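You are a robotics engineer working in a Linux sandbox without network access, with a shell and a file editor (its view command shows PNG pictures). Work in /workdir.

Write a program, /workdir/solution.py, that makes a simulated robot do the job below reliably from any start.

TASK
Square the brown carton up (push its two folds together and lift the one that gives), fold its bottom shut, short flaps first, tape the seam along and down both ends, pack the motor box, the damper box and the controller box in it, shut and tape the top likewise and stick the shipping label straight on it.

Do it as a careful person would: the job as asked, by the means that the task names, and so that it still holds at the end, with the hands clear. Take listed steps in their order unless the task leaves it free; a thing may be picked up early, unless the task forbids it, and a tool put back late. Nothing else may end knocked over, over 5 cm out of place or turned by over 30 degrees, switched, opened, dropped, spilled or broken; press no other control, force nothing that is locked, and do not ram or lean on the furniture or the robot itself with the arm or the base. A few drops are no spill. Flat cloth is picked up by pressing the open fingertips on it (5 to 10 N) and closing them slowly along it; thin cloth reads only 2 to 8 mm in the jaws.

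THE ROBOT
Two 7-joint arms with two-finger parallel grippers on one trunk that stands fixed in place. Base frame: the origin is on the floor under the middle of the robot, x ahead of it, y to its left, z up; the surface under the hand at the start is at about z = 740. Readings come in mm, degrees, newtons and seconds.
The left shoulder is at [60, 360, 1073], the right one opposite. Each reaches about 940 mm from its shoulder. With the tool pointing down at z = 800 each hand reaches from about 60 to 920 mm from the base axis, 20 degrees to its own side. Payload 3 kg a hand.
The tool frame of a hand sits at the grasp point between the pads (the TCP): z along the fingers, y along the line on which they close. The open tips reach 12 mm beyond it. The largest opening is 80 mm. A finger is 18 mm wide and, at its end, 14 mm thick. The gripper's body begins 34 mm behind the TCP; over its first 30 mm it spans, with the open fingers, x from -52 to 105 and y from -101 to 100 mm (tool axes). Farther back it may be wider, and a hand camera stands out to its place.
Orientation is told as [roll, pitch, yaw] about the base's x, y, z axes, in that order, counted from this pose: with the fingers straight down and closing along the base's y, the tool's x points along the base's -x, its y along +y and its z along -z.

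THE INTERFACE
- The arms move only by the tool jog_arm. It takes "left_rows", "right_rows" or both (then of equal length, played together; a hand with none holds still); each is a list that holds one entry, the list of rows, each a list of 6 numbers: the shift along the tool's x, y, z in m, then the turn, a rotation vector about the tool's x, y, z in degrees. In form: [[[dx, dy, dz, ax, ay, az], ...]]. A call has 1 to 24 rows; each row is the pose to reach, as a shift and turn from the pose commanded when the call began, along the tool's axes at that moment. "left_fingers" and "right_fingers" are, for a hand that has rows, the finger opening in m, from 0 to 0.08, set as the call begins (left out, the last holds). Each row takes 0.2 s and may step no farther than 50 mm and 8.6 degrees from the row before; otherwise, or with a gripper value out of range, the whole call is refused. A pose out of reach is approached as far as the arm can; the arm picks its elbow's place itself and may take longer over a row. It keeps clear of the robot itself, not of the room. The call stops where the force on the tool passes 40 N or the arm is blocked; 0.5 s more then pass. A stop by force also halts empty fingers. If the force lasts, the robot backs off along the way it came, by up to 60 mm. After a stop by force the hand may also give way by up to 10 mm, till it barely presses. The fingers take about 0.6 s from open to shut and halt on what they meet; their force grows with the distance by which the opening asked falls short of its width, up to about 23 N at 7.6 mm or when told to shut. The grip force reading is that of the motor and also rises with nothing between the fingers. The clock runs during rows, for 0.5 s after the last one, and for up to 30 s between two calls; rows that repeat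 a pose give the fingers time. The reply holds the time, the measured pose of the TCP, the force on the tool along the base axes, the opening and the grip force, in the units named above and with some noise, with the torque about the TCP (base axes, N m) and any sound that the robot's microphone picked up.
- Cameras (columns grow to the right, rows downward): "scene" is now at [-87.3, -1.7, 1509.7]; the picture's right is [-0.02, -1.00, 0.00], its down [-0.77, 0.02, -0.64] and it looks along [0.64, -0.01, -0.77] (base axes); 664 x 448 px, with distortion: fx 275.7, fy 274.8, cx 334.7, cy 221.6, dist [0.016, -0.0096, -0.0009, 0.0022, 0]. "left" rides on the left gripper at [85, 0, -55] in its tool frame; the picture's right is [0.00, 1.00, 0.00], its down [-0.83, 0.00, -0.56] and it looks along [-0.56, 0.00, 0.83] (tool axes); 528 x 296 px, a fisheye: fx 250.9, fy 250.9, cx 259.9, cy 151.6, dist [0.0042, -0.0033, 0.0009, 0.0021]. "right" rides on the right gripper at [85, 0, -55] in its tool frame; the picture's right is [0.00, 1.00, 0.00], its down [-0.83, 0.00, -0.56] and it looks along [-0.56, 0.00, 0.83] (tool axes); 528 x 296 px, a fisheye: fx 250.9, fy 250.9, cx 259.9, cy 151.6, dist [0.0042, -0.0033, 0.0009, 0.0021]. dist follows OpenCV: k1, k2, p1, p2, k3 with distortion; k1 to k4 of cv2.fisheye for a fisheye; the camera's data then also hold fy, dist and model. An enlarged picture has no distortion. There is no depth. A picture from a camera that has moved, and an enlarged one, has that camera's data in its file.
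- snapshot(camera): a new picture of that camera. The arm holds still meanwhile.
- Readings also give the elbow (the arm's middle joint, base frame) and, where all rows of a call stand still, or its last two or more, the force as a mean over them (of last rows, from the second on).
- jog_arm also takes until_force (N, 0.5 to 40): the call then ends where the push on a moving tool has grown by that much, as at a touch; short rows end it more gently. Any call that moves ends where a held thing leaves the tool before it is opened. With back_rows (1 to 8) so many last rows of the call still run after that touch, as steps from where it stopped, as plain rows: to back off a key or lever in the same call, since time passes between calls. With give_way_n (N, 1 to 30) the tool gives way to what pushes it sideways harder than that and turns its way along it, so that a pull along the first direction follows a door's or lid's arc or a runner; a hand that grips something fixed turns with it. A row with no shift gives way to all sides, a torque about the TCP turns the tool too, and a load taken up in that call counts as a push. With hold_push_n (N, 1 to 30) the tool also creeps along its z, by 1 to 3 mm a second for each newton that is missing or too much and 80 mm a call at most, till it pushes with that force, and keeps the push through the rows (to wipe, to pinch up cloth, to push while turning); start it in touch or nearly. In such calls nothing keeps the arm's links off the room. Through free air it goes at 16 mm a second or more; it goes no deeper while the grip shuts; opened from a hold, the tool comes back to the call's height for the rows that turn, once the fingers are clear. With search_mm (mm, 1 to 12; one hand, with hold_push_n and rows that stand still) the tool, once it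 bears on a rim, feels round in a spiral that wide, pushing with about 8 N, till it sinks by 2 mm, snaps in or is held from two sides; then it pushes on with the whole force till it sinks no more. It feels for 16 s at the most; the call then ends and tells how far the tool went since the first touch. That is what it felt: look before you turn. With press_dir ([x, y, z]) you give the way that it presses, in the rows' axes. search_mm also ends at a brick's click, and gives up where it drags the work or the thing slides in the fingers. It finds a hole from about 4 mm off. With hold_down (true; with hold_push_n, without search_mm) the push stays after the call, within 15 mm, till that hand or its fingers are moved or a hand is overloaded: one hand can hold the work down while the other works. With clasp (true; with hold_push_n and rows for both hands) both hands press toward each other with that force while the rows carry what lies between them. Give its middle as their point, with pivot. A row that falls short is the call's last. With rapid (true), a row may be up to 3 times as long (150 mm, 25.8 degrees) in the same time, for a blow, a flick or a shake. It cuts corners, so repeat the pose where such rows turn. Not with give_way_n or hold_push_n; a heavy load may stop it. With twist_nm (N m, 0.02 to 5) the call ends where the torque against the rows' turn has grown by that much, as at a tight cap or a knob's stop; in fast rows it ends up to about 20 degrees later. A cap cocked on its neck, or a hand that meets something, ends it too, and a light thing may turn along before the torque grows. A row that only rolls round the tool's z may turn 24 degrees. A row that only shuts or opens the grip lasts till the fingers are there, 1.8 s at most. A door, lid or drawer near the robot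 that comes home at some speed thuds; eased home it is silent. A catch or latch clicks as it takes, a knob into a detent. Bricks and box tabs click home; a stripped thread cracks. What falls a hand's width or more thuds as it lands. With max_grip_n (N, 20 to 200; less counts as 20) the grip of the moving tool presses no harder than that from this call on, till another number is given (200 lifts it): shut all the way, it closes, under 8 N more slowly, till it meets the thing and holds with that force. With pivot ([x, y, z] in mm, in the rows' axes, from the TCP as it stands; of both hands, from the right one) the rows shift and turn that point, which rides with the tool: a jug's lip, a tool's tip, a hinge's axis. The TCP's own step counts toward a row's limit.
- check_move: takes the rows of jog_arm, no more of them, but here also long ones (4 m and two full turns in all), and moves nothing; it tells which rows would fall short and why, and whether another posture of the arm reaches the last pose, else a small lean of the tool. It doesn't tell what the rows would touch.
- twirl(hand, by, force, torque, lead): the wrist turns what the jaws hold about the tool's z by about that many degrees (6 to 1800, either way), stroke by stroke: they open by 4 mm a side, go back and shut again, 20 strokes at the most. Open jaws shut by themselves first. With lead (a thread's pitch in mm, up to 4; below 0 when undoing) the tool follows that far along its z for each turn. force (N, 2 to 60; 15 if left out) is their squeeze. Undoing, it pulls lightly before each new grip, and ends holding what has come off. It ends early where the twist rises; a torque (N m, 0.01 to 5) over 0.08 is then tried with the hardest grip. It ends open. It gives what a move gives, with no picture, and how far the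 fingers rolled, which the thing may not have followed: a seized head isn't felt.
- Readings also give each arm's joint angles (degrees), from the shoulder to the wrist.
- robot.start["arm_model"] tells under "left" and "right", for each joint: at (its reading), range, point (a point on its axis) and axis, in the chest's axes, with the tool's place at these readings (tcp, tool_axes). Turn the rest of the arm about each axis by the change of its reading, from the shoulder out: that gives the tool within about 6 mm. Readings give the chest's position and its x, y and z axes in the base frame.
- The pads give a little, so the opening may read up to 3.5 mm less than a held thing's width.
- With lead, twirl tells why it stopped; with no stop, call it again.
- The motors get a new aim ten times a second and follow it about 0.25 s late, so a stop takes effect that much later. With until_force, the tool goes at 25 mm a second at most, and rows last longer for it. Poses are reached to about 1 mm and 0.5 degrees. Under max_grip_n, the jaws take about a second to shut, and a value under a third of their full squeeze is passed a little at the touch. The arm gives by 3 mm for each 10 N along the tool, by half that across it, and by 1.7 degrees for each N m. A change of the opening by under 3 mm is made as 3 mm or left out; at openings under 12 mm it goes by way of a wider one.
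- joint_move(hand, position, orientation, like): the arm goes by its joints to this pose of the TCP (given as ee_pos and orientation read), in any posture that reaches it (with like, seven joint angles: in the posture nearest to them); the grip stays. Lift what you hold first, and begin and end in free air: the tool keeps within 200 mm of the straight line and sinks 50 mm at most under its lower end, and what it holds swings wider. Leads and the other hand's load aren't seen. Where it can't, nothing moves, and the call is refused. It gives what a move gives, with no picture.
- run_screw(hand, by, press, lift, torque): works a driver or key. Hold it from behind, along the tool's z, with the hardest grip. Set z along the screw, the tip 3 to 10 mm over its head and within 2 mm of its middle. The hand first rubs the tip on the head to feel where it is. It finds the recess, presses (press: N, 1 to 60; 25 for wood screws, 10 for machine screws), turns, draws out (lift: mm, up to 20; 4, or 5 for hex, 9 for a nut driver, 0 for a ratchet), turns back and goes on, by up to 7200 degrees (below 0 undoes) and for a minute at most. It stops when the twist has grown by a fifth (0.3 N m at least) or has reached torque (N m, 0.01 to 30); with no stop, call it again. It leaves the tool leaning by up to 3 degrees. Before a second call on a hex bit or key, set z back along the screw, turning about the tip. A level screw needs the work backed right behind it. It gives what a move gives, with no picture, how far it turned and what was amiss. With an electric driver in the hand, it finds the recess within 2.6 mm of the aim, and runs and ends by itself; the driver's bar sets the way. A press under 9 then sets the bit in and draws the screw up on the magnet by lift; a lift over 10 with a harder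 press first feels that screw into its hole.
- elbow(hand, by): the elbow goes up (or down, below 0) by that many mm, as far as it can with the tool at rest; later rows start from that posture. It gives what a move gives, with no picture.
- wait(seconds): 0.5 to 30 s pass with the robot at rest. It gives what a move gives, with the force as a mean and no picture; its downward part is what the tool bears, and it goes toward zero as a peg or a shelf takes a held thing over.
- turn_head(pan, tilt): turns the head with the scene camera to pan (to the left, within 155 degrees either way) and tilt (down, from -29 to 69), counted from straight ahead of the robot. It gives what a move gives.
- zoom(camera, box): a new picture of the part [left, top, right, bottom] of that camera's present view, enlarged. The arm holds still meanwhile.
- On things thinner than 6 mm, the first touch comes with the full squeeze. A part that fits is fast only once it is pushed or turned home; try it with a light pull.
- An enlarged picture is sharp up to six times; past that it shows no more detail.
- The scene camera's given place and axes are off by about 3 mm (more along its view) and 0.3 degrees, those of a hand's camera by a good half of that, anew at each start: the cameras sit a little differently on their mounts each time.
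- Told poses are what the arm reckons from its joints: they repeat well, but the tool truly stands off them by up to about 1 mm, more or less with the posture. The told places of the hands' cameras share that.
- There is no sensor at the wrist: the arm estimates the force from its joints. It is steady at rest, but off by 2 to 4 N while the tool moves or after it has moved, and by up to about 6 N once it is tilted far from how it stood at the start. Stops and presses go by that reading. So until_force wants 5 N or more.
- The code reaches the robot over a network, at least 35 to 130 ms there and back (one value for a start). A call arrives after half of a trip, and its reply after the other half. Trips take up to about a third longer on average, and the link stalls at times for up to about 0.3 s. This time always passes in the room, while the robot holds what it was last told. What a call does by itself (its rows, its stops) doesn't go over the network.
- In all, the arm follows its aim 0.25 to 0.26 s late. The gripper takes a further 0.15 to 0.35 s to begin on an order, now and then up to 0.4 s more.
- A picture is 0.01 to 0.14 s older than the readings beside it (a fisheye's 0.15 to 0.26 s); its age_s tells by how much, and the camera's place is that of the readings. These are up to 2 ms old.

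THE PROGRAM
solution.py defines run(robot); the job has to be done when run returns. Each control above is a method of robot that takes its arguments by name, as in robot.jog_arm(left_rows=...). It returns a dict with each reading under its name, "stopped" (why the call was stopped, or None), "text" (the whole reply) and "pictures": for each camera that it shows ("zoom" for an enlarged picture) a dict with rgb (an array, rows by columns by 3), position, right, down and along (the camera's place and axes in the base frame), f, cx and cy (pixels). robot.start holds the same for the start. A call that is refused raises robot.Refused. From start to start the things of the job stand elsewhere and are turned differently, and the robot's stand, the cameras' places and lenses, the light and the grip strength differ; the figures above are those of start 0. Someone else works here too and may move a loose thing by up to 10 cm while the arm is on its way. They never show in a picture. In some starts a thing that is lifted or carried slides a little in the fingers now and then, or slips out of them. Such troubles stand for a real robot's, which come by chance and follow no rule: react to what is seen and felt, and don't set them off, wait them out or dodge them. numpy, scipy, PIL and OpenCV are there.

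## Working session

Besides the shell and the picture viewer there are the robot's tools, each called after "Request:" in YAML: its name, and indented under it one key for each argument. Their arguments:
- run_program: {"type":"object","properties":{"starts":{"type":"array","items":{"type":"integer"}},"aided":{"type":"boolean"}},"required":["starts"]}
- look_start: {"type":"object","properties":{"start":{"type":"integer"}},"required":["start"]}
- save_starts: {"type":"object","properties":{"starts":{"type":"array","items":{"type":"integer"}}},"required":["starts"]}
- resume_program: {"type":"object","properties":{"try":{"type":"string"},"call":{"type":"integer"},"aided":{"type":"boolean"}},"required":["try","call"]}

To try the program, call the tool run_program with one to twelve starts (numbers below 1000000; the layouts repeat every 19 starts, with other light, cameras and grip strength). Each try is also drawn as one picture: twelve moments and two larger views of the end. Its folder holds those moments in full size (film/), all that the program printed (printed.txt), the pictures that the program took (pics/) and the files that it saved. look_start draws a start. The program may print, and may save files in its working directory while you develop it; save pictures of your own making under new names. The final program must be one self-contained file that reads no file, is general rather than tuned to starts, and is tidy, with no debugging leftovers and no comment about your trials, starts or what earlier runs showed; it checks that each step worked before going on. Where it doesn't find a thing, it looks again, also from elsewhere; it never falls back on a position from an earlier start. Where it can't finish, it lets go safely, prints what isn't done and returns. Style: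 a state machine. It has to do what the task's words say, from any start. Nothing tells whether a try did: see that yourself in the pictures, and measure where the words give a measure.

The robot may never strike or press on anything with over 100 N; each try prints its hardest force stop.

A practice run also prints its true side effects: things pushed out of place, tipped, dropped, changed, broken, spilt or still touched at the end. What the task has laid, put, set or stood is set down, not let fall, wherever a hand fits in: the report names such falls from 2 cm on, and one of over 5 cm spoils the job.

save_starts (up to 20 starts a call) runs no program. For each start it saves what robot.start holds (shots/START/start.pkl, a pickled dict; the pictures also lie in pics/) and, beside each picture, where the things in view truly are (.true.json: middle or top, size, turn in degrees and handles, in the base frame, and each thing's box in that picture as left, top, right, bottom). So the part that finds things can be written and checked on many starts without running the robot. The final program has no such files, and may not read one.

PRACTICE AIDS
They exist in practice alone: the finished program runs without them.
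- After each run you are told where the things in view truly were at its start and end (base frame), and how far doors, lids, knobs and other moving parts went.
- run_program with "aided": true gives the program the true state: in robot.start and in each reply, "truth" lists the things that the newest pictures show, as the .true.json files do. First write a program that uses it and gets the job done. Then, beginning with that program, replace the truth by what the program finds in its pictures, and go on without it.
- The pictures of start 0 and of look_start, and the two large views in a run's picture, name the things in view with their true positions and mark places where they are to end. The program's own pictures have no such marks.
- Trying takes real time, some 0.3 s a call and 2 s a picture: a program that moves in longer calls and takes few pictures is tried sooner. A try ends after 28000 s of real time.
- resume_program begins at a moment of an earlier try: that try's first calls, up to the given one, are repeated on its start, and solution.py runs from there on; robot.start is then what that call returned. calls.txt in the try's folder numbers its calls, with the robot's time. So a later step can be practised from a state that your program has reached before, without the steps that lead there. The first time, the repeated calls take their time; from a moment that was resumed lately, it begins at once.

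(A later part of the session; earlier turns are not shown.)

Request:
run_program:
  starts: [199,202,203,205,206,207,208,210,213,216]

```text
start 199: the program ran to its end; ended at 1104 s after 484 calls; force stops 0; side effects: none; picture: runs/128_start199/film.png
truly, at the start (base frame, mm): brown carton middle [638.0, -94.0, 742.0], turned -77.0 degrees; motor box middle [510.0, 65.0, 765.0], turned 148.0 degrees; brown carton inside top [594.0, -104.0, 818.0], turned -77.0 degrees; damper box middle [456.0, 223.0, 757.0], turned -165.0 degrees; controller box middle [604.0, 165.0, 755.0], turned 85.0 degrees; shipping label middle [713.0, 154.0, 815.0], turned -97.0 degrees; brown carton back bottom flap middle [585.0, -260.0, 751.0], turned to 0.0 degrees (shut 90.0, open 0.0); brown carton back wall middle [671.0, -240.0, 751.0], turned to 178.0 degrees (shut 90.0, open 0.0); red tape gun middle [596.0, -459.0, 769.0], turned 31.0 degrees; landing cloth middle [545.0, 389.0, 760.0], its own corners [[571.0, 489.0, 741.0], [606.0, 410.0, 756.0], [576.0, 338.0, 782.0], [428.0, 426.0, 741.0]], 23% lying open; brown carton back top flap middle [758.0, -220.0, 751.0], turned to 0.0 degrees (shut 90.0, open 0.0); brown carton front bottom flap middle [551.0, -113.0, 742.0], turned to 0.0 degrees (shut 90.0, open 0.0); brown carton left bottom flap middle [547.0, -78.0, 748.0], turned to 0.0 degrees (shut 90.0, open 0.0); label feeder middle [738.0, 151.0, 777.0], turned -97.0 degrees; brown carton left wall middle [630.0, -59.0, 748.0], turned to 2.0 degrees (shut 90.0, open 0.0); brown carton front top flap middle [725.0, -74.0, 742.0], turned to 0.0 degrees (shut 90.0, open 0.0)
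truly, at the end (base frame, mm): brown carton middle [598.0, -183.0, 792.0], turned -145.0 degrees; motor box middle [526.0, -84.0, 768.0], turned -145.0 degrees; brown carton inside top [554.0, -120.0, 748.0], turned -145.0 degrees; damper box middle [565.0, -137.0, 761.0], turned -145.0 degrees; controller box middle [538.0, -100.0, 808.0], turned 125.0 degrees; shipping label middle [530.0, -93.0, 845.0], turned 125.0 degrees; spare motor middle [495.0, 630.0, 763.0], turned -90.0 degrees; lens filter tin middle [495.0, 725.0, 761.0], turned -90.0 degrees; red tape gun middle [606.0, -460.0, 769.0], turned 30.0 degrees; wind meter middle [600.0, 678.0, 760.0], turned -90.0 degrees; spare battery middle [495.0, 820.0, 762.0], turned -90.0 degrees; brown carton right top flap middle [490.0, -163.0, 837.0], turned to 93.6 degrees (shut 90.0, open 0.0); landing cloth middle [545.0, 389.0, 760.0], its own corners [[571.0, 489.0, 741.0], [606.0, 410.0, 756.0], [576.0, 338.0, 782.0], [428.0, 426.0, 741.0]], 23% lying open; spare battery middle [600.0, 773.0, 762.0], turned -90.0 degrees
truly, parts that move: brown carton back bottom flap turns from 90 (shut) to 0 (open) degrees: 0 at the start, -2.3 to 90.4 on the way, 90 at the end; brown carton back wall turns from 90 (shut) to 0 (open) degrees: 178 at the start, 45 to 178 on the way, 92.5 at the end; brown carton back top flap turns from 90 (shut) to 0 (open) degrees: 0 at the start, -80.1 to 90.4 on the way, 90.4 at the end; brown carton front bottom flap turns from 90 (shut) to 0 (open) degrees: 0 at the start, 0 to 90.4 on the way, 90 at the end; brown carton left bottom flap turns from 90 (shut) to 0 (open) degrees: 0 at the start, 0 to 158.5 on the way, 89.7 at the end; brown carton left wall turns from 90 (shut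) to 0 (open) degrees: 2 at the start, 2 to 135 on the way, 87.5 at the end; brown carton front top flap turns from 90 (shut) to 0 (open) degrees: 0 at the start, -81.3 to 90.4 on the way, 90.2 at the end; brown carton left top flap turns from 90 (shut) to 0 (open) degrees: 0 at the start, 0 to 158.2 on the way, 92.7 at the end
clear_table: the damper box is not in the hand
All done.

start 202: the program ran to its end; ended at 992 s after 440 calls; force stops 0; side effects: none; picture: runs/128_start202/film.png
truly, at the start (base frame, mm): motor box middle [392.0, -155.0, 765.0], turned -166.0 degrees; brown carton inside top [570.0, -177.0, 818.0], turned -140.0 degrees; damper box middle [426.0, 98.0, 757.0], turned -112.0 degrees; controller box middle [551.0, 109.0, 755.0], turned 107.0 degrees; shipping label middle [667.0, 78.0, 815.0], turned -56.0 degrees; landing cloth middle [495.0, 289.0, 760.0], its own corners [[521.0, 389.0, 741.0], [556.0, 310.0, 756.0], [526.0, 238.0, 782.0], [378.0, 326.0, 741.0]], 23% lying open; label feeder middle [688.0, 92.0, 777.0], turned -56.0 degrees; brown carton back wall middle [483.0, -307.0, 751.0], turned to 178.0 degrees (shut 90.0, open 0.0); brown carton back bottom flap middle [426.0, -239.0, 751.0], turned to 0.0 degrees (shut 90.0, open 0.0); brown carton right bottom flap middle [401.0, -264.0, 744.0], turned to -0.0 degrees (shut 90.0, open 0.0); brown carton back top flap middle [539.0, -376.0, 751.0], turned to 0.0 degrees (shut 90.0, open 0.0); brown carton front bottom flap middle [542.0, -143.0, 742.0], turned to 0.0 degrees (shut 90.0, open 0.0); brown carton left wall middle [625.0, -190.0, 748.0], turned to 2.0 degrees (shut 90.0, open 0.0); brown carton left bottom flap middle [571.0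, -124.0, 748.0], turned to 0.0 degrees (shut 90.0, open 0.0); brown carton front top flap middle [655.0, -280.0, 742.0], turned to 0.0 degrees (shut 90.0, open 0.0); brown carton left top flap middle [679.0, -255.0, 748.0], turned to 0.0 degrees (shut 90.0, open 0.0)
truly, at the end (base frame, mm): brown carton middle [615.0, -309.0, 792.0], turned -155.0 degrees; motor box middle [562.0, -204.0, 768.0], turned 26.0 degrees; brown carton inside top [583.0, -240.0, 748.0], turned -155.0 degrees; damper box middle [592.0, -267.0, 761.0], turned 25.0 degrees; controller box middle [570.0, -221.0, 808.0], turned -65.0 degrees; shipping label middle [561.0, -216.0, 845.0], turned 115.0 degrees; lens filter tin middle [445.0, 625.0, 761.0], turned -90.0 degrees; brown carton right top flap middle [512.0, -271.0, 837.0], turned to 92.7 degrees (shut 90.0, open 0.0); spare motor middle [445.0, 530.0, 763.0], turned -90.0 degrees; spare battery middle [445.0, 720.0, 762.0], turned -90.0 degrees; brown carton right wall middle [478.0, -288.0, 792.0], turned to 87.5 degrees (shut 90.0, open 0.0); wind meter middle [550.0, 578.0, 760.0], turned -90.0 degrees; brown carton front top flap middle [599.0, -275.0, 843.0], turned to 90.2 degrees (shut 90.0, open 0.0); spare battery middle [550.0, 673.0, 762.0], turned -90.0 degrees; red tape gun middle [587.0, -583.0, 769.0], turned -14.0 degrees; brown carton back top flap middle [561.0, -207.0, 843.0], turned to 90.4 degrees (shut 90.0, open 0.0)
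truly, parts that move: brown carton back wall turns from 90 (shut) to 0 (open) degrees: 178 at the start, 45 to 178 on the way, 92.5 at the end; brown carton back bottom flap turns from 90 (shut) to 0 (open) degrees: 0 at the start, -2 to 90.4 on the way, 90 at the end; brown carton right bottom flap turns from 90 (shut) to 0 (open) degrees: -0 at the start, -0 to 159.8 on the way, 90.5 at the end; brown carton back top flap turns from 90 (shut) to 0 (open) degrees: 0 at the start, -79.4 to 90.4 on the way, 90.4 at the end; brown carton front bottom flap turns from 90 (shut) to 0 (open) degrees: 0 at the start, 0 to 90.3 on the way, 90 at the end; brown carton left wall turns from 90 (shut) to 0 (open) degrees: 2 at the start, 2 to 135 on the way, 87.5 at the end; brown carton left bottom flap turns from 90 (shut) to 0 (open) degrees: 0 at the start, 0 to 153.2 on the way, 89.7 at the end; brown carton front top flap turns from 90 (shut) to 0 (open) degrees: 0 at the start, -80.4 to 90.4 on the way, 90.2 at the end
All done.

start 203: the program ran to its end; ended at 1018 s after 447 calls; force stops 0; side effects: none; picture: runs/128_start203/film.png
truly, at the start (base frame, mm): motor box middle [486.0, -31.0, 765.0], turned 13.0 degrees; brown carton inside top [682.0, -204.0, 818.0], turned -137.0 degrees; damper box middle [485.0, 60.0, 757.0], turned -35.0 degrees; controller box middle [604.0, 16.0, 755.0], turned -109.0 degrees; shipping label middle [740.0, 5.0, 815.0], turned -90.0 degrees; landing cloth middle [595.0, 239.0, 760.0], its own corners [[621.0, 339.0, 741.0], [656.0, 260.0, 756.0], [626.0, 188.0, 782.0], [478.0, 276.0, 741.0]], 23% lying open; label feeder middle [766.0, 5.0, 777.0], turned -90.0 degrees; brown carton back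 bottom flap middle [542.0, -273.0, 751.0], turned to 0.0 degrees (shut 90.0, open 0.0); brown carton right bottom flap middle [519.0, -300.0, 744.0], turned to -0.0 degrees (shut 90.0, open 0.0); brown carton back wall middle [602.0, -339.0, 751.0], turned to 178.0 degrees (shut 90.0, open 0.0); brown carton left bottom flap middle [681.0, -151.0, 748.0], turned to 0.0 degrees (shut 90.0, open 0.0); brown carton back top flap middle [662.0, -404.0, 751.0], turned to 0.0 degrees (shut 90.0, open 0.0); brown carton front bottom flap middle [652.0, -172.0, 742.0], turned to 0.0 degrees (shut 90.0, open 0.0); outgoing parcel middle [995.0, 45.0, 775.0], turned -86.0 degrees; brown carton left wall middle [738.0, -214.0, 748.0], turned to 2.0 degrees (shut 90.0, open 0.0); spare motor middle [545.0, 480.0, 763.0], turned -90.0 degrees
truly, at the end (base frame, mm): brown carton middle [613.0, -331.0, 792.0], turned -155.0 degrees; motor box middle [561.0, -226.0, 768.0], turned 25.0 degrees; brown carton inside top [580.0, -262.0, 748.0], turned -155.0 degrees; damper box middle [591.0, -288.0, 761.0], turned -154.0 degrees; controller box middle [570.0, -243.0, 808.0], turned 114.0 degrees; shipping label middle [562.0, -236.0, 845.0], turned 116.0 degrees; brown carton right top flap middle [510.0, -293.0, 838.0], turned to 91.8 degrees (shut 90.0, open 0.0); brown carton right wall middle [476.0, -310.0, 792.0], turned to 87.5 degrees (shut 90.0, open 0.0); brown carton front top flap middle [597.0, -297.0, 843.0], turned to 90.2 degrees (shut 90.0, open 0.0); lens filter tin middle [545.0, 575.0, 761.0], turned -90.0 degrees; spare battery middle [545.0, 670.0, 762.0], turned -90.0 degrees; brown carton back top flap middle [558.0, -229.0, 843.0], turned to 90.3 degrees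 (shut 90.0, open 0.0); spare motor middle [545.0, 480.0, 763.0], turned -90.0 degrees; brown carton right bottom flap middle [510.0, -293.0, 745.0], turned to 89.7 degrees (shut 90.0, open 0.0); spare battery middle [650.0, 623.0, 762.0], turned -90.0 degrees; brown carton left top flap middle [645.0, -233.0, 837.0], turned to 92.5 degrees (shut 90.0, open 0.0)
truly, parts that move: brown carton back bottom flap turns from 90 (shut) to 0 (open) degrees: 0 at the start, -2.1 to 90.3 on the way, 90 at the end; brown carton right bottom flap turns from 90 (shut) to 0 (open) degrees: -0 at the start, -0 to 154.5 on the way, 89.7 at the end; brown carton back wall turns from 90 (shut) to 0 (open) degrees: 178 at the start, 45 to 178 on the way, 92.5 at the end; brown carton left bottom flap turns from 90 (shut) to 0 (open) degrees: 0 at the start, 0 to 160.9 on the way, 91.2 at the end; brown carton back top flap turns from 90 (shut) to 0 (open) degrees: 0 at the start, -80.1 to 90.4 on the way, 90.3 at the end; brown carton front bottom flap turns from 90 (shut) to 0 (open) degrees: 0 at the start, 0 to 90.4 on the way, 90 at the end; brown carton left wall turns from 90 (shut) to 0 (open) degrees: 2 at the start, 2 to 135 on the way, 87.5 at the end; brown carton front top flap turns from 90 (shut) to 0 (open) degrees: 0 at the start, -80.4 to 90.4 on the way, 90.2 at the end
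All done.

start 205: the program ran to its end; ended at 1087 s after 474 calls; force stops 0; side effects: none; picture: runs/128_start205/film.png
truly, at the start (base frame, mm): brown carton middle [723.0, -158.0, 742.0], turned -93.0 degrees; motor box middle [499.0, -25.0, 765.0], turned -103.0 degrees; brown carton inside top [678.0, -156.0, 818.0], turned -93.0 degrees; damper box middle [505.0, 152.0, 757.0], turned 55.0 degrees; controller box middle [609.0, 59.0, 755.0], turned -87.0 degrees; shipping label middle [767.0, 56.0, 815.0], turned -85.0 degrees; brown carton back bottom flap middle [627.0, -303.0, 751.0], turned to 0.0 degrees (shut 90.0, open 0.0); brown carton back wall middle [716.0, -307.0, 751.0], turned to 178.0 degrees (shut 90.0, open 0.0); landing cloth middle [595.0, 289.0, 760.0], its own corners [[621.0, 389.0, 741.0], [656.0, 310.0, 756.0], [626.0, 238.0, 782.0], [478.0, 326.0, 741.0]], 23% lying open; brown carton front bottom flap middle [634.0, -154.0, 742.0], turned to 0.0 degrees (shut 90.0, open 0.0); brown carton left bottom flap middle [639.0, -119.0, 748.0], turned to 0.0 degrees (shut 90.0, open 0.0); brown carton back top flap middle [805.0, -311.0, 751.0], turned to 0.0 degrees (shut 90.0, open 0.0); brown carton left wall middle [724.0, -123.0, 748.0], turned to 2.0 degrees (shut 90.0, open 0.0); red tape gun middle [660.0, -573.0, 769.0], turned 11.0 degrees; brown carton front top flap middle [812.0, -162.0, 742.0], turned to 0.0 degrees (shut 90.0, open 0.0); label feeder middle [793.0, 58.0, 777.0], turned -85.0 degrees
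truly, at the end (base frame, mm): brown carton middle [613.0, -310.0, 792.0], turned -156.0 degrees; motor box middle [562.0, -197.0, 768.0], turned -66.0 degrees; brown carton inside top [582.0, -240.0, 748.0], turned -156.0 degrees; damper box middle [590.0, -261.0, 761.0], turned 24.0 degrees; controller box middle [569.0, -215.0, 808.0], turned -66.0 degrees; shipping label middle [562.0, -208.0, 845.0], turned 114.0 degrees; brown carton right top flap middle [511.0, -270.0, 839.0], turned to 90.9 degrees (shut 90.0, open 0.0); lens filter tin middle [545.0, 625.0, 761.0], turned -90.0 degrees; brown carton right wall middle [477.0, -287.0, 792.0], turned to 87.5 degrees (shut 90.0, open 0.0); brown carton front top flap middle [597.0, -275.0, 843.0], turned to 90.2 degrees (shut 90.0, open 0.0); spare motor middle [545.0, 530.0, 763.0], turned -90.0 degrees; spare battery middle [545.0, 720.0, 762.0], turned -90.0 degrees; brown carton back top flap middle [560.0, -207.0, 843.0], turned to 90.2 degrees (shut 90.0, open 0.0); wind meter middle [650.0, 578.0, 760.0], turned -90.0 degrees; red tape gun middle [669.0, -579.0, 769.0], turned 6.0 degrees; spare battery middle [650.0, 673.0, 762.0], turned -90.0 degrees
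truly, parts that move: brown carton back bottom flap turns from 90 (shut) to 0 (open) degrees: 0 at the start, -2.1 to 90.4 on the way, 90 at the end; brown carton back wall turns from 90 (shut) to 0 (open) degrees: 178 at the start, 45 to 178 on the way, 92.5 at the end; brown carton front bottom flap turns from 90 (shut) to 0 (open) degrees: 0 at the start, 0 to 90.3 on the way, 90 at the end; brown carton left bottom flap turns from 90 (shut) to 0 (open) degrees: 0 at the start, 0 to 154.6 on the way, 89.7 at the end; brown carton back top flap turns from 90 (shut) to 0 (open) degrees: 0 at the start, -79 to 90.4 on the way, 90.2 at the end; brown carton left wall turns from 90 (shut) to 0 (open) degrees: 2 at the start, 2 to 135 on the way, 87.5 at the end; brown carton front top flap turns from 90 (shut) to 0 (open) degrees: 0 at the start, -80.6 to 90.4 on the way, 90.2 at the end; brown carton left top flap turns from 90 (shut) to 0 (open) degrees: 0 at the start, 0 to 159.3 on the way, 93.3 at the end
clear_table: stopped in row 4 (right hand): the held thing left the tool; the commanded pose is now the measured one
All done.

start 206: the program ran to its end; ended at 1055 s after 472 calls; force stops 0; side effects: none; picture: runs/128_start206/film.png
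truly, at the start (base frame, mm): brown carton middle [524.0, -113.0, 742.0], turned -83.0 degrees; motor box middle [469.0, 102.0, 765.0], turned -123.0 degrees; brown carton inside top [480.0, -119.0, 818.0], turned -83.0 degrees; damper box middle [526.0, 216.0, 757.0], turned 89.0 degrees; controller box middle [573.0, 78.0, 755.0], turned -50.0 degrees; shipping label middle [703.0, 40.0, 815.0], turned -99.0 degrees; brown carton back top flap middle [631.0, -251.0, 751.0], turned to 0.0 degrees (shut 90.0, open 0.0); landing cloth middle [545.0, 339.0, 760.0], its own corners [[571.0, 439.0, 741.0], [606.0, 359.0, 756.0], [576.0, 288.0, 782.0], [428.0, 375.0, 741.0]], 23% lying open; brown carton back wall middle [543.0, -262.0, 751.0], turned to 178.0 degrees (shut 90.0, open 0.0); brown carton back bottom flap middle [455.0, -273.0, 751.0], turned to 0.0 degrees (shut 90.0, open 0.0); brown carton front top flap middle [612.0, -102.0, 742.0], turned to 0.0 degrees (shut 90.0, open 0.0); brown carton left top flap middle [604.0, -68.0, 748.0], turned to 0.0 degrees (shut 90.0, open 0.0); label feeder middle [729.0, 36.0, 777.0], turned -99.0 degrees; red tape gun middle [589.0, -527.0, 769.0], turned 19.0 degrees; brown carton left wall middle [520.0, -78.0, 748.0], turned to 2.0 degrees (shut 90.0, open 0.0); carton leaflet middle [953.0, -221.0, 873.0], turned -88.0 degrees
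truly, at the end (base frame, mm): brown carton middle [578.0, -243.0, 792.0], turned -145.0 degrees; motor box middle [507.0, -148.0, 768.0], turned 35.0 degrees; brown carton inside top [534.0, -181.0, 748.0], turned -145.0 degrees; damper box middle [545.0, -201.0, 761.0], turned -145.0 degrees; controller box middle [517.0, -160.0, 808.0], turned -55.0 degrees; shipping label middle [508.0, -157.0, 845.0], turned 125.0 degrees; spare motor middle [495.0, 580.0, 763.0], turned -90.0 degrees; lens filter tin middle [495.0, 675.0, 761.0], turned -90.0 degrees; brown carton right top flap middle [470.0, -224.0, 838.0], turned to 92.5 degrees (shut 90.0, open 0.0); red tape gun middle [592.0, -528.0, 769.0], turned 20.0 degrees; spare battery middle [495.0, 770.0, 762.0], turned -90.0 degrees; brown carton right wall middle [440.0, -247.0, 792.0], turned to 87.5 degrees (shut 90.0, open 0.0); wind meter middle [600.0, 628.0, 760.0], turned -90.0 degrees; brown carton front top flap middle [556.0, -212.0, 843.0], turned to 90.2 degrees (shut 90.0, open 0.0); spare battery middle [600.0, 723.0, 762.0], turned -90.0 degrees
truly, parts that move: brown carton back top flap turns from 90 (shut) to 0 (open) degrees: 0 at the start, -79.4 to 90.4 on the way, 90.4 at the end; brown carton back wall turns from 90 (shut) to 0 (open) degrees: 178 at the start, 45 to 178 on the way, 92.5 at the end; brown carton back bottom flap turns from 90 (shut) to 0 (open) degrees: 0 at the start, -2.2 to 90.4 on the way, 90 at the end; brown carton front top flap turns from 90 (shut) to 0 (open) degrees: 0 at the start, -80.8 to 90.4 on the way, 90.2 at the end; brown carton left top flap turns from 90 (shut) to 0 (open) degrees: 0 at the start, 0 to 159.2 on the way, 93 at the end; brown carton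 left wall turns from 90 (shut) to 0 (open) degrees: 2 at the start, 2 to 135 on the way, 87.5 at the end; brown carton front bottom flap turns from 90 (shut) to 0 (open) degrees: 0 at the start, 0 to 90.4 on the way, 90 at the end; brown carton left bottom flap turns from 90 (shut) to 0 (open) degrees: 0 at the start, 0 to 156 on the way, 89.7 at the end
pack: the motor box has moved
All done.

start 207: the program ran to its end; ended at 1027 s after 458 calls; force stops 0; side effects: none; picture: runs/128_start207/film.png
truly, at the start (base frame, mm): brown carton middle [465.0, -240.0, 742.0], turned -90.0 degrees; motor box middle [637.0, -131.0, 765.0], turned -54.0 degrees; brown carton inside top [420.0, -240.0, 818.0], turned -90.0 degrees; damper box middle [384.0, 66.0, 757.0], turned -169.0 degrees; controller box middle [460.0, -72.0, 755.0], turned 76.0 degrees; shipping label middle [590.0, 5.0, 815.0], turned -90.0 degrees; brown carton back bottom flap middle [376.0, -390.0, 751.0], turned to 0.0 degrees (shut 90.0, open 0.0); brown carton back wall middle [465.0, -390.0, 751.0], turned to 178.0 degrees (shut 90.0, open 0.0); landing cloth middle [445.0, 239.0, 760.0], its own corners [[471.0, 339.0, 741.0], [506.0, 260.0, 756.0], [476.0, 188.0, 782.0], [328.0, 276.0, 741.0]], 23% lying open; label feeder middle [616.0, 5.0, 777.0], turned -90.0 degrees; brown carton back top flap middle [554.0, -390.0, 751.0], turned to 0.0 degrees (shut 90.0, open 0.0); brown carton front bottom flap middle [376.0, -240.0, 742.0], turned to 0.0 degrees (shut 90.0, open 0.0); brown carton left bottom flap middle [380.0, -205.0, 748.0], turned to 0.0 degrees (shut 90.0, open 0.0); brown carton left wall middle [465.0, -205.0, 748.0], turned to 2.0 degrees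 (shut 90.0, open 0.0); brown carton front top flap middle [554.0, -240.0, 742.0], turned to 0.0 degrees (shut 90.0, open 0.0); brown carton left top flap middle [550.0, -205.0, 748.0], turned to 0.0 degrees (shut 90.0, open 0.0)
truly, at the end (base frame, mm): brown carton middle [571.0, -346.0, 792.0], turned -150.0 degrees; motor box middle [509.0, -243.0, 768.0], turned -60.0 degrees; brown carton inside top [532.0, -279.0, 748.0], turned -150.0 degrees; damper box middle [542.0, -300.0, 761.0], turned 30.0 degrees; controller box middle [517.0, -258.0, 808.0], turned -60.0 degrees; shipping label middle [508.0, -250.0, 845.0], turned 120.0 degrees; brown carton right top flap middle [465.0, -316.0, 837.0], turned to 92.7 degrees (shut 90.0, open 0.0); brown carton front top flap middle [552.0, -313.0, 843.0], turned to 90.2 degrees (shut 90.0, open 0.0); lens filter tin middle [395.0, 575.0, 761.0], turned -90.0 degrees; spare battery middle [395.0, 670.0, 762.0], turned -90.0 degrees; brown carton right wall middle [433.0, -336.0, 792.0], turned to 87.5 degrees (shut 90.0, open 0.0); spare battery middle [500.0, 623.0, 762.0], turned -90.0 degrees; spare motor middle [395.0, 480.0, 763.0], turned -90.0 degrees; brown carton back top flap middle [508.0, -249.0, 843.0], turned to 90.4 degrees (shut 90.0, open 0.0); wind meter middle [500.0, 528.0, 760.0], turned -90.0 degrees; red tape gun middle [509.0, -627.0, 769.0], turned 4.0 degrees
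truly, parts that move: brown carton back bottom flap turns from 90 (shut) to 0 (open) degrees: 0 at the start, -2 to 90.3 on the way, 90 at the end; brown carton back wall turns from 90 (shut) to 0 (open) degrees: 178 at the start, 45 to 178 on the way, 92.5 at the end; brown carton back top flap turns from 90 (shut) to 0 (open) degrees: 0 at the start, -80 to 90.4 on the way, 90.4 at the end; brown carton front bottom flap turns from 90 (shut) to 0 (open) degrees: 0 at the start, 0 to 90.3 on the way, 90 at the end; brown carton left bottom flap turns from 90 (shut) to 0 (open) degrees: 0 at the start, 0 to 159.8 on the way, 90.5 at the end; brown carton left wall turns from 90 (shut) to 0 (open) degrees: 2 at the start, 2 to 135 on the way, 87.5 at the end; brown carton front top flap turns from 90 (shut) to 0 (open) degrees: 0 at the start, -80.9 to 90.4 on the way, 90.2 at the end; brown carton left top flap turns from 90 (shut) to 0 (open) degrees: 0 at the start, 0 to 158.3 on the way, 92.7 at the end
All done.

start 208: the program ran to its end; ended at 1116 s after 468 calls; force stops 0; side effects: none; picture: runs/128_start208/film.png
truly, at the start (base frame, mm): brown carton middle [523.0, -67.0, 742.0], turned -86.0 degrees; motor box middle [333.0, 97.0, 765.0], turned 139.0 degrees; brown carton inside top [479.0, -71.0, 818.0], turned -86.0 degrees; damper box middle [363.0, 200.0, 757.0], turned 145.0 degrees; controller box middle [476.0, 135.0, 755.0], turned -130.0 degrees; shipping label middle [619.0, 131.0, 815.0], turned -54.0 degrees; brown carton back wall middle [534.0, -217.0, 751.0], turned to 178.0 degrees (shut 90.0, open 0.0); brown carton back top flap middle [623.0, -210.0, 751.0], turned to 0.0 degrees (shut 90.0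, open 0.0); brown carton front top flap middle [612.0, -61.0, 742.0], turned to 0.0 degrees (shut 90.0, open 0.0); carton leaflet middle [792.0, -168.0, 873.0], turned -92.0 degrees; brown carton left top flap middle [605.0, -26.0, 748.0], turned to 0.0 degrees (shut 90.0, open 0.0); brown carton left wall middle [520.0, -32.0, 748.0], turned to 2.0 degrees (shut 90.0, open 0.0); landing cloth middle [445.0, 389.0, 760.0], its own corners [[471.0, 489.0, 741.0], [506.0, 410.0, 756.0], [476.0, 338.0, 782.0], [328.0, 426.0, 741.0]], 23% lying open; brown carton back bottom flap middle [446.0, -223.0, 751.0], turned to 0.0 degrees (shut 90.0, open 0.0); brown carton front bottom flap middle [435.0, -74.0, 742.0], turned to 0.0 degrees (shut 90.0, open 0.0); brown carton left bottom flap middle [436.0, -39.0, 748.0], turned to 0.0 degrees (shut 90.0, open 0.0)
truly, at the end (base frame, mm): brown carton middle [558.0, -162.0, 792.0], turned -145.0 degrees; motor box middle [486.0, -62.0, 768.0], turned 125.0 degrees; brown carton inside top [514.0, -99.0, 748.0], turned -145.0 degrees; damper box middle [525.0, -118.0, 761.0], turned 33.0 degrees; controller box middle [497.0, -76.0, 808.0], turned 125.0 degrees; shipping label middle [488.0, -72.0, 845.0], turned 126.0 degrees; spare motor middle [395.0, 630.0, 763.0], turned -90.0 degrees; red tape gun middle [516.0, -465.0, 769.0], turned 25.0 degrees; lens filter tin middle [395.0, 725.0, 761.0], turned -90.0 degrees; wind meter middle [500.0, 678.0, 760.0], turned -90.0 degrees; spare battery middle [500.0, 773.0, 762.0], turned -90.0 degrees; spare battery middle [395.0, 820.0, 762.0], turned -90.0 degrees; landing cloth middle [445.0, 389.0, 760.0], its own corners [[471.0, 489.0, 741.0], [506.0, 410.0, 756.0],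 [476.0, 338.0, 782.0], [328.0, 426.0, 741.0]], 23% lying open
truly, parts that move: brown carton back wall turns from 90 (shut) to 0 (open) degrees: 178 at the start, 45 to 178 on the way, 92.5 at the end; brown carton back top flap turns from 90 (shut) to 0 (open) degrees: 0 at the start, -80.1 to 90.4 on the way, 90.4 at the end; brown carton front top flap turns from 90 (shut) to 0 (open) degrees: 0 at the start, -80.1 to 90.4 on the way, 90.2 at the end; brown carton left top flap turns from 90 (shut) to 0 (open) degrees: 0 at the start, 0 to 160.7 on the way, 94.2 at the end; brown carton left wall turns from 90 (shut) to 0 (open) degrees: 2 at the start, 2 to 135 on the way, 87.5 at the end; brown carton back bottom flap turns from 90 (shut) to 0 (open) degrees: 0 at the start, -2.4 to 90.4 on the way, 90 at the end; brown carton front bottom flap turns from 90 (shut) to 0 (open) degrees: 0 at the start, 0 to 90.4 on the way, 90 at the end; brown carton left bottom flap turns from 90 (shut) to 0 (open) degrees: 0 at the start, 0 to 161.1 on the way, 91.2 at the end
All done.

start 210: the program ran to its end; ended at 1107 s after 487 calls; force stops 1, the hardest at 40 N; side effects: none; picture: runs/128_start210/film.png
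truly, at the start (base frame, mm): brown carton middle [431.0, -106.0, 742.0], turned -86.0 degrees; motor box middle [466.0, 61.0, 765.0], turned -87.0 degrees; brown carton inside top [387.0, -109.0, 818.0], turned -86.0 degrees; damper box middle [433.0, 173.0, 757.0], turned -52.0 degrees; controller box middle [552.0, 187.0, 755.0], turned 121.0 degrees; shipping label middle [674.0, 153.0, 815.0], turned -73.0 degrees; carton leaflet middle [793.0, -153.0, 873.0], turned -96.0 degrees; landing cloth middle [495.0, 389.0, 760.0], its own corners [[521.0, 489.0, 741.0], [556.0, 410.0, 756.0], [526.0, 338.0, 782.0], [378.0, 426.0, 741.0]], 23% lying open; label feeder middle [699.0, 161.0, 777.0], turned -73.0 degrees; brown carton back top flap middle [529.0, -250.0, 751.0], turned to 0.0 degrees (shut 90.0, open 0.0); brown carton front top flap middle [520.0, -101.0, 742.0], turned to 0.0 degrees (shut 90.0, open 0.0); brown carton left top flap middle [514.0, -66.0, 748.0], turned to 0.0 degrees (shut 90.0, open 0.0); brown carton back wall middle [440.0, -256.0, 751.0], turned to 178.0 degrees (shut 90.0, open 0.0); red tape gun middle [592.0, -467.0, 769.0], turned 3.0 degrees; brown carton left wall middle [429.0, -71.0, 748.0], turned to 2.0 degrees (shut 90.0, open 0.0); outgoing parcel middle [895.0, 195.0, 775.0], turned -86.0 degrees
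truly, at the end (base frame, mm): brown carton middle [550.0, -202.0, 792.0], turned -145.0 degrees; motor box middle [479.0, -106.0, 768.0], turned -55.0 degrees; brown carton inside top [506.0, -139.0, 748.0], turned -145.0 degrees; damper box middle [519.0, -162.0, 761.0], turned 35.0 degrees; controller box middle [490.0, -120.0, 808.0], turned -55.0 degrees; shipping label middle [483.0, -114.0, 845.0], turned 125.0 degrees; spare motor middle [445.0, 630.0, 763.0], turned -90.0 degrees; lens filter tin middle [445.0, 725.0, 761.0], turned -90.0 degrees; red tape gun middle [592.0, -465.0, 769.0], turned 4.0 degrees; wind meter middle [550.0, 678.0, 760.0], turned -90.0 degrees; spare battery middle [445.0, 820.0, 762.0], turned -90.0 degrees; brown carton right top flap middle [442.0, -182.0, 836.0], turned to 94.2 degrees (shut 90.0, open 0.0); spare battery middle [550.0, 773.0, 762.0], turned -90.0 degrees; landing cloth middle [495.0, 389.0, 760.0], its own corners [[521.0, 489.0, 741.0], [556.0, 410.0, 756.0], [526.0, 338.0, 782.0], [378.0, 426.0, 741.0]], 23% lying open; brown carton front top flap middle [528.0, -171.0, 843.0], turned to 90.2 degrees (shut 90.0, open 0.0); brown carton right wall middle [412.0, -205.0, 792.0], turned to 87.5 degrees (shut 90.0, open 0.0)
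truly, parts that move: brown carton back top flap turns from 90 (shut) to 0 (open) degrees: 0 at the start, -80.1 to 90.4 on the way, 90.4 at the end; brown carton front top flap turns from 90 (shut) to 0 (open) degrees: 0 at the start, -81 to 90.4 on the way, 90.2 at the end; brown carton left top flap turns from 90 (shut) to 0 (open) degrees: 0 at the start, 0 to 158.3 on the way, 92.7 at the end; brown carton back wall turns from 90 (shut) to 0 (open) degrees: 178 at the start, 45 to 178 on the way, 92.5 at the end; brown carton left wall turns from 90 (shut) to 0 (open) degrees: 2 at the start, 2 to 135 on the way, 87.5 at the end; brown carton back bottom flap turns from 90 (shut) to 0 (open) degrees: 0 at the start, -2.2 to 90.4 on the way, 90 at the end; brown carton front bottom flap turns from 90 (shut) to 0 (open) degrees: 0 at the start, 0 to 90.4 on the way, 90 at the end; brown carton left bottom flap turns from 90 (shut) to 0 (open) degrees: 0 at the start, 0 to 155.7 on the way, 89.7 at the end
slide_carton: stopped in row 3 (right hand): the force on the tool passed its limit at 40 N (the readings are from after the stop); the commanded pose is now the measured one
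tape: stopped in row 5 (right hand): the held thing left the tool; the commanded pose is now the measured one
All done.

start 213: the program ran to its end; ended at 1013 s after 441 calls; force stops 0; side effects: none; picture: runs/128_start213/film.png
truly, at the start (base frame, mm): brown carton middle [579.0, -89.0, 742.0], turned -70.0 degrees; motor box middle [551.0, 87.0, 765.0], turned -105.0 degrees; brown carton inside top [537.0, -105.0, 818.0], turned -70.0 degrees; damper box middle [463.0, 248.0, 757.0], turned -79.0 degrees; controller box middle [570.0, 234.0, 755.0], turned -155.0 degrees; shipping label middle [751.0, 125.0, 815.0], turned -87.0 degrees; landing cloth middle [545.0, 389.0, 760.0], its own corners [[571.0, 489.0, 741.0], [606.0, 410.0, 756.0], [576.0, 338.0, 782.0], [428.0, 426.0, 741.0]], 23% lying open; brown carton front bottom flap middle [495.0, -120.0, 742.0], turned to 0.0 degrees (shut 90.0, open 0.0); brown carton back bottom flap middle [546.0, -261.0, 751.0], turned to 0.0 degrees (shut 90.0, open 0.0); brown carton left bottom flap middle [487.0, -85.0, 748.0], turned to 0.0 degrees (shut 90.0, open 0.0); brown carton back wall middle [630.0, -230.0, 751.0], turned to 178.0 degrees (shut 90.0, open 0.0); brown carton left wall middle [567.0, -56.0, 748.0], turned to 2.0 degrees (shut 90.0, open 0.0); brown carton left top flap middle [647.0, -27.0, 748.0], turned to 0.0 degrees (shut 90.0, open 0.0); brown carton front top flap middle [663.0, -59.0, 742.0], turned to 0.0 degrees (shut 90.0, open 0.0); brown carton back top flap middle [714.0, -200.0, 751.0], turned to 0.0 degrees (shut 90.0, open 0.0); label feeder middle [777.0, 126.0, 777.0], turned -87.0 degrees
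truly, at the end (base frame, mm): brown carton middle [598.0, -162.0, 792.0], turned -145.0 degrees; motor box middle [526.0, -68.0, 768.0], turned -145.0 degrees; brown carton inside top [554.0, -99.0, 748.0], turned -145.0 degrees; damper box middle [564.0, -122.0, 761.0], turned 35.0 degrees; controller box middle [538.0, -83.0, 808.0], turned -55.0 degrees; shipping label middle [527.0, -76.0, 845.0], turned 125.0 degrees; spare motor middle [495.0, 630.0, 763.0], turned -90.0 degrees; lens filter tin middle [495.0, 725.0, 761.0], turned -90.0 degrees; wind meter middle [600.0, 678.0, 760.0], turned -90.0 degrees; spare battery middle [495.0, 820.0, 762.0], turned -90.0 degrees; red tape gun middle [650.0, -426.0, 769.0], turned 11.0 degrees; landing cloth middle [545.0, 389.0, 760.0], its own corners [[571.0, 489.0, 741.0], [606.0, 410.0, 756.0], [576.0, 338.0, 782.0], [428.0, 426.0, 741.0]], 23% lying open; spare battery middle [600.0, 773.0, 762.0], turned -90.0 degrees
truly, parts that move: brown carton front bottom flap turns from 90 (shut) to 0 (open) degrees: 0 at the start, 0 to 90.3 on the way, 90 at the end; brown carton back bottom flap turns from 90 (shut) to 0 (open) degrees: 0 at the start, -2.2 to 90.4 on the way, 90 at the end; brown carton left bottom flap turns from 90 (shut) to 0 (open) degrees: 0 at the start, 0 to 153.3 on the way, 89.7 at the end; brown carton back wall turns from 90 (shut) to 0 (open) degrees: 178 at the start, 45 to 178 on the way, 92.5 at the end; brown carton left wall turns from 90 (shut) to 0 (open) degrees: 2 at the start, 2 to 135 on the way, 87.5 at the end; brown carton left top flap turns from 90 (shut) to 0 (open) degrees: 0 at the start, 0 to 155 on the way, 90.8 at the end; brown carton front top flap turns from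 90 (shut) to 0 (open) degrees: 0 at the start, -81.3 to 90.4 on the way, 90.2 at the end; brown carton back top flap turns from 90 (shut) to 0 (open) degrees: 0 at the start, -79.5 to 90.4 on the way, 90.4 at the end
All done.

start 216: the program ran to its end; ended at 1073 s after 465 calls; force stops 0; side effects: none; picture: runs/128_start216/film.png
truly, at the start (base frame, mm): brown carton middle [513.0, -38.0, 742.0], turned -83.0 degrees; motor box middle [548.0, 139.0, 765.0], turned 103.0 degrees; brown carton inside top [468.0, -43.0, 818.0], turned -83.0 degrees; damper box middle [426.0, 315.0, 757.0], turned -177.0 degrees; controller box middle [436.0, 162.0, 755.0], turned -165.0 degrees; shipping label middle [637.0, 178.0, 815.0], turned -85.0 degrees; brown carton back top flap middle [618.0, -177.0, 751.0], turned to 0.0 degrees (shut 90.0, open 0.0); label feeder middle [663.0, 181.0, 777.0], turned -85.0 degrees; brown carton back wall middle [530.0, -187.0, 751.0], turned to 178.0 degrees (shut 90.0, open 0.0); brown carton front top flap middle [601.0, -28.0, 742.0], turned to 0.0 degrees (shut 90.0, open 0.0); brown carton left top flap middle [593.0, 7.0, 748.0], turned to 0.0 degrees (shut 90.0, open 0.0); brown carton left wall middle [509.0, -3.0, 748.0], turned to 2.0 degrees (shut 90.0, open 0.0); landing cloth middle [495.0, 439.0, 760.0], its own corners [[521.0, 539.0, 741.0], [556.0, 460.0, 756.0], [526.0, 388.0, 782.0], [378.0, 476.0, 741.0]], 23% lying open; carton leaflet middle [865.0, -70.0, 873.0], turned -90.0 degrees; brown carton back bottom flap middle [441.0, -197.0, 751.0], turned to 0.0 degrees (shut 90.0, open 0.0); brown carton front bottom flap middle [424.0, -48.0, 742.0], turned to 0.0 degrees (shut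 90.0, open 0.0)
truly, at the end (base frame, mm): brown carton middle [585.0, -121.0, 792.0], turned -145.0 degrees; motor box middle [513.0, -25.0, 768.0], turned -146.0 degrees; brown carton inside top [541.0, -59.0, 748.0], turned -145.0 degrees; damper box middle [551.0, -82.0, 761.0], turned 35.0 degrees; controller box middle [521.0, -39.0, 808.0], turned 125.0 degrees; shipping label middle [518.0, -29.0, 845.0], turned 125.0 degrees; spare motor middle [445.0, 680.0, 763.0], turned -90.0 degrees; lens filter tin middle [445.0, 775.0, 761.0], turned -90.0 degrees; landing cloth middle [495.0, 439.0, 760.0], its own corners [[521.0, 539.0, 741.0], [556.0, 460.0, 756.0], [526.0, 388.0, 782.0], [378.0, 476.0, 741.0]], 23% lying open; wind meter middle [550.0, 728.0, 760.0], turned -90.0 degrees; red tape gun middle [607.0, -371.0, 769.0], turned 3.0 degrees
truly, parts that move: brown carton back top flap turns from 90 (shut) to 0 (open) degrees: 0 at the start, -80.2 to 90.4 on the way, 90.4 at the end; brown carton back wall turns from 90 (shut) to 0 (open) degrees: 178 at the start, 45 to 178 on the way, 92.5 at the end; brown carton front top flap turns from 90 (shut) to 0 (open) degrees: 0 at the start, -79.9 to 90.4 on the way, 90.2 at the end; brown carton left top flap turns from 90 (shut) to 0 (open) degrees: 0 at the start, 0 to 155.8 on the way, 91.1 at the end; brown carton left wall turns from 90 (shut) to 0 (open) degrees: 2 at the start, 2 to 135 on the way, 87.5 at the end; brown carton back bottom flap turns from 90 (shut) to 0 (open) degrees: 0 at the start, -2.3 to 90.3 on the way, 90 at the end; brown carton front bottom flap turns from 90 (shut) to 0 (open) degrees: 0 at the start, 0 to 90.3 on the way, 90 at the end; brown carton left bottom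 flap turns from 90 (shut) to 0 (open) degrees: 0 at the start, 0 to 163.4 on the way, 92.5 at the end
All done.
```

```bash
cd /workdir; python dev/proof.py 128 199 202 203 205 206; cp tmp/proof.png tmp/proofA.png; python dev/proof.py 128 207 208 210 213 216
```

```text
(no output)
```

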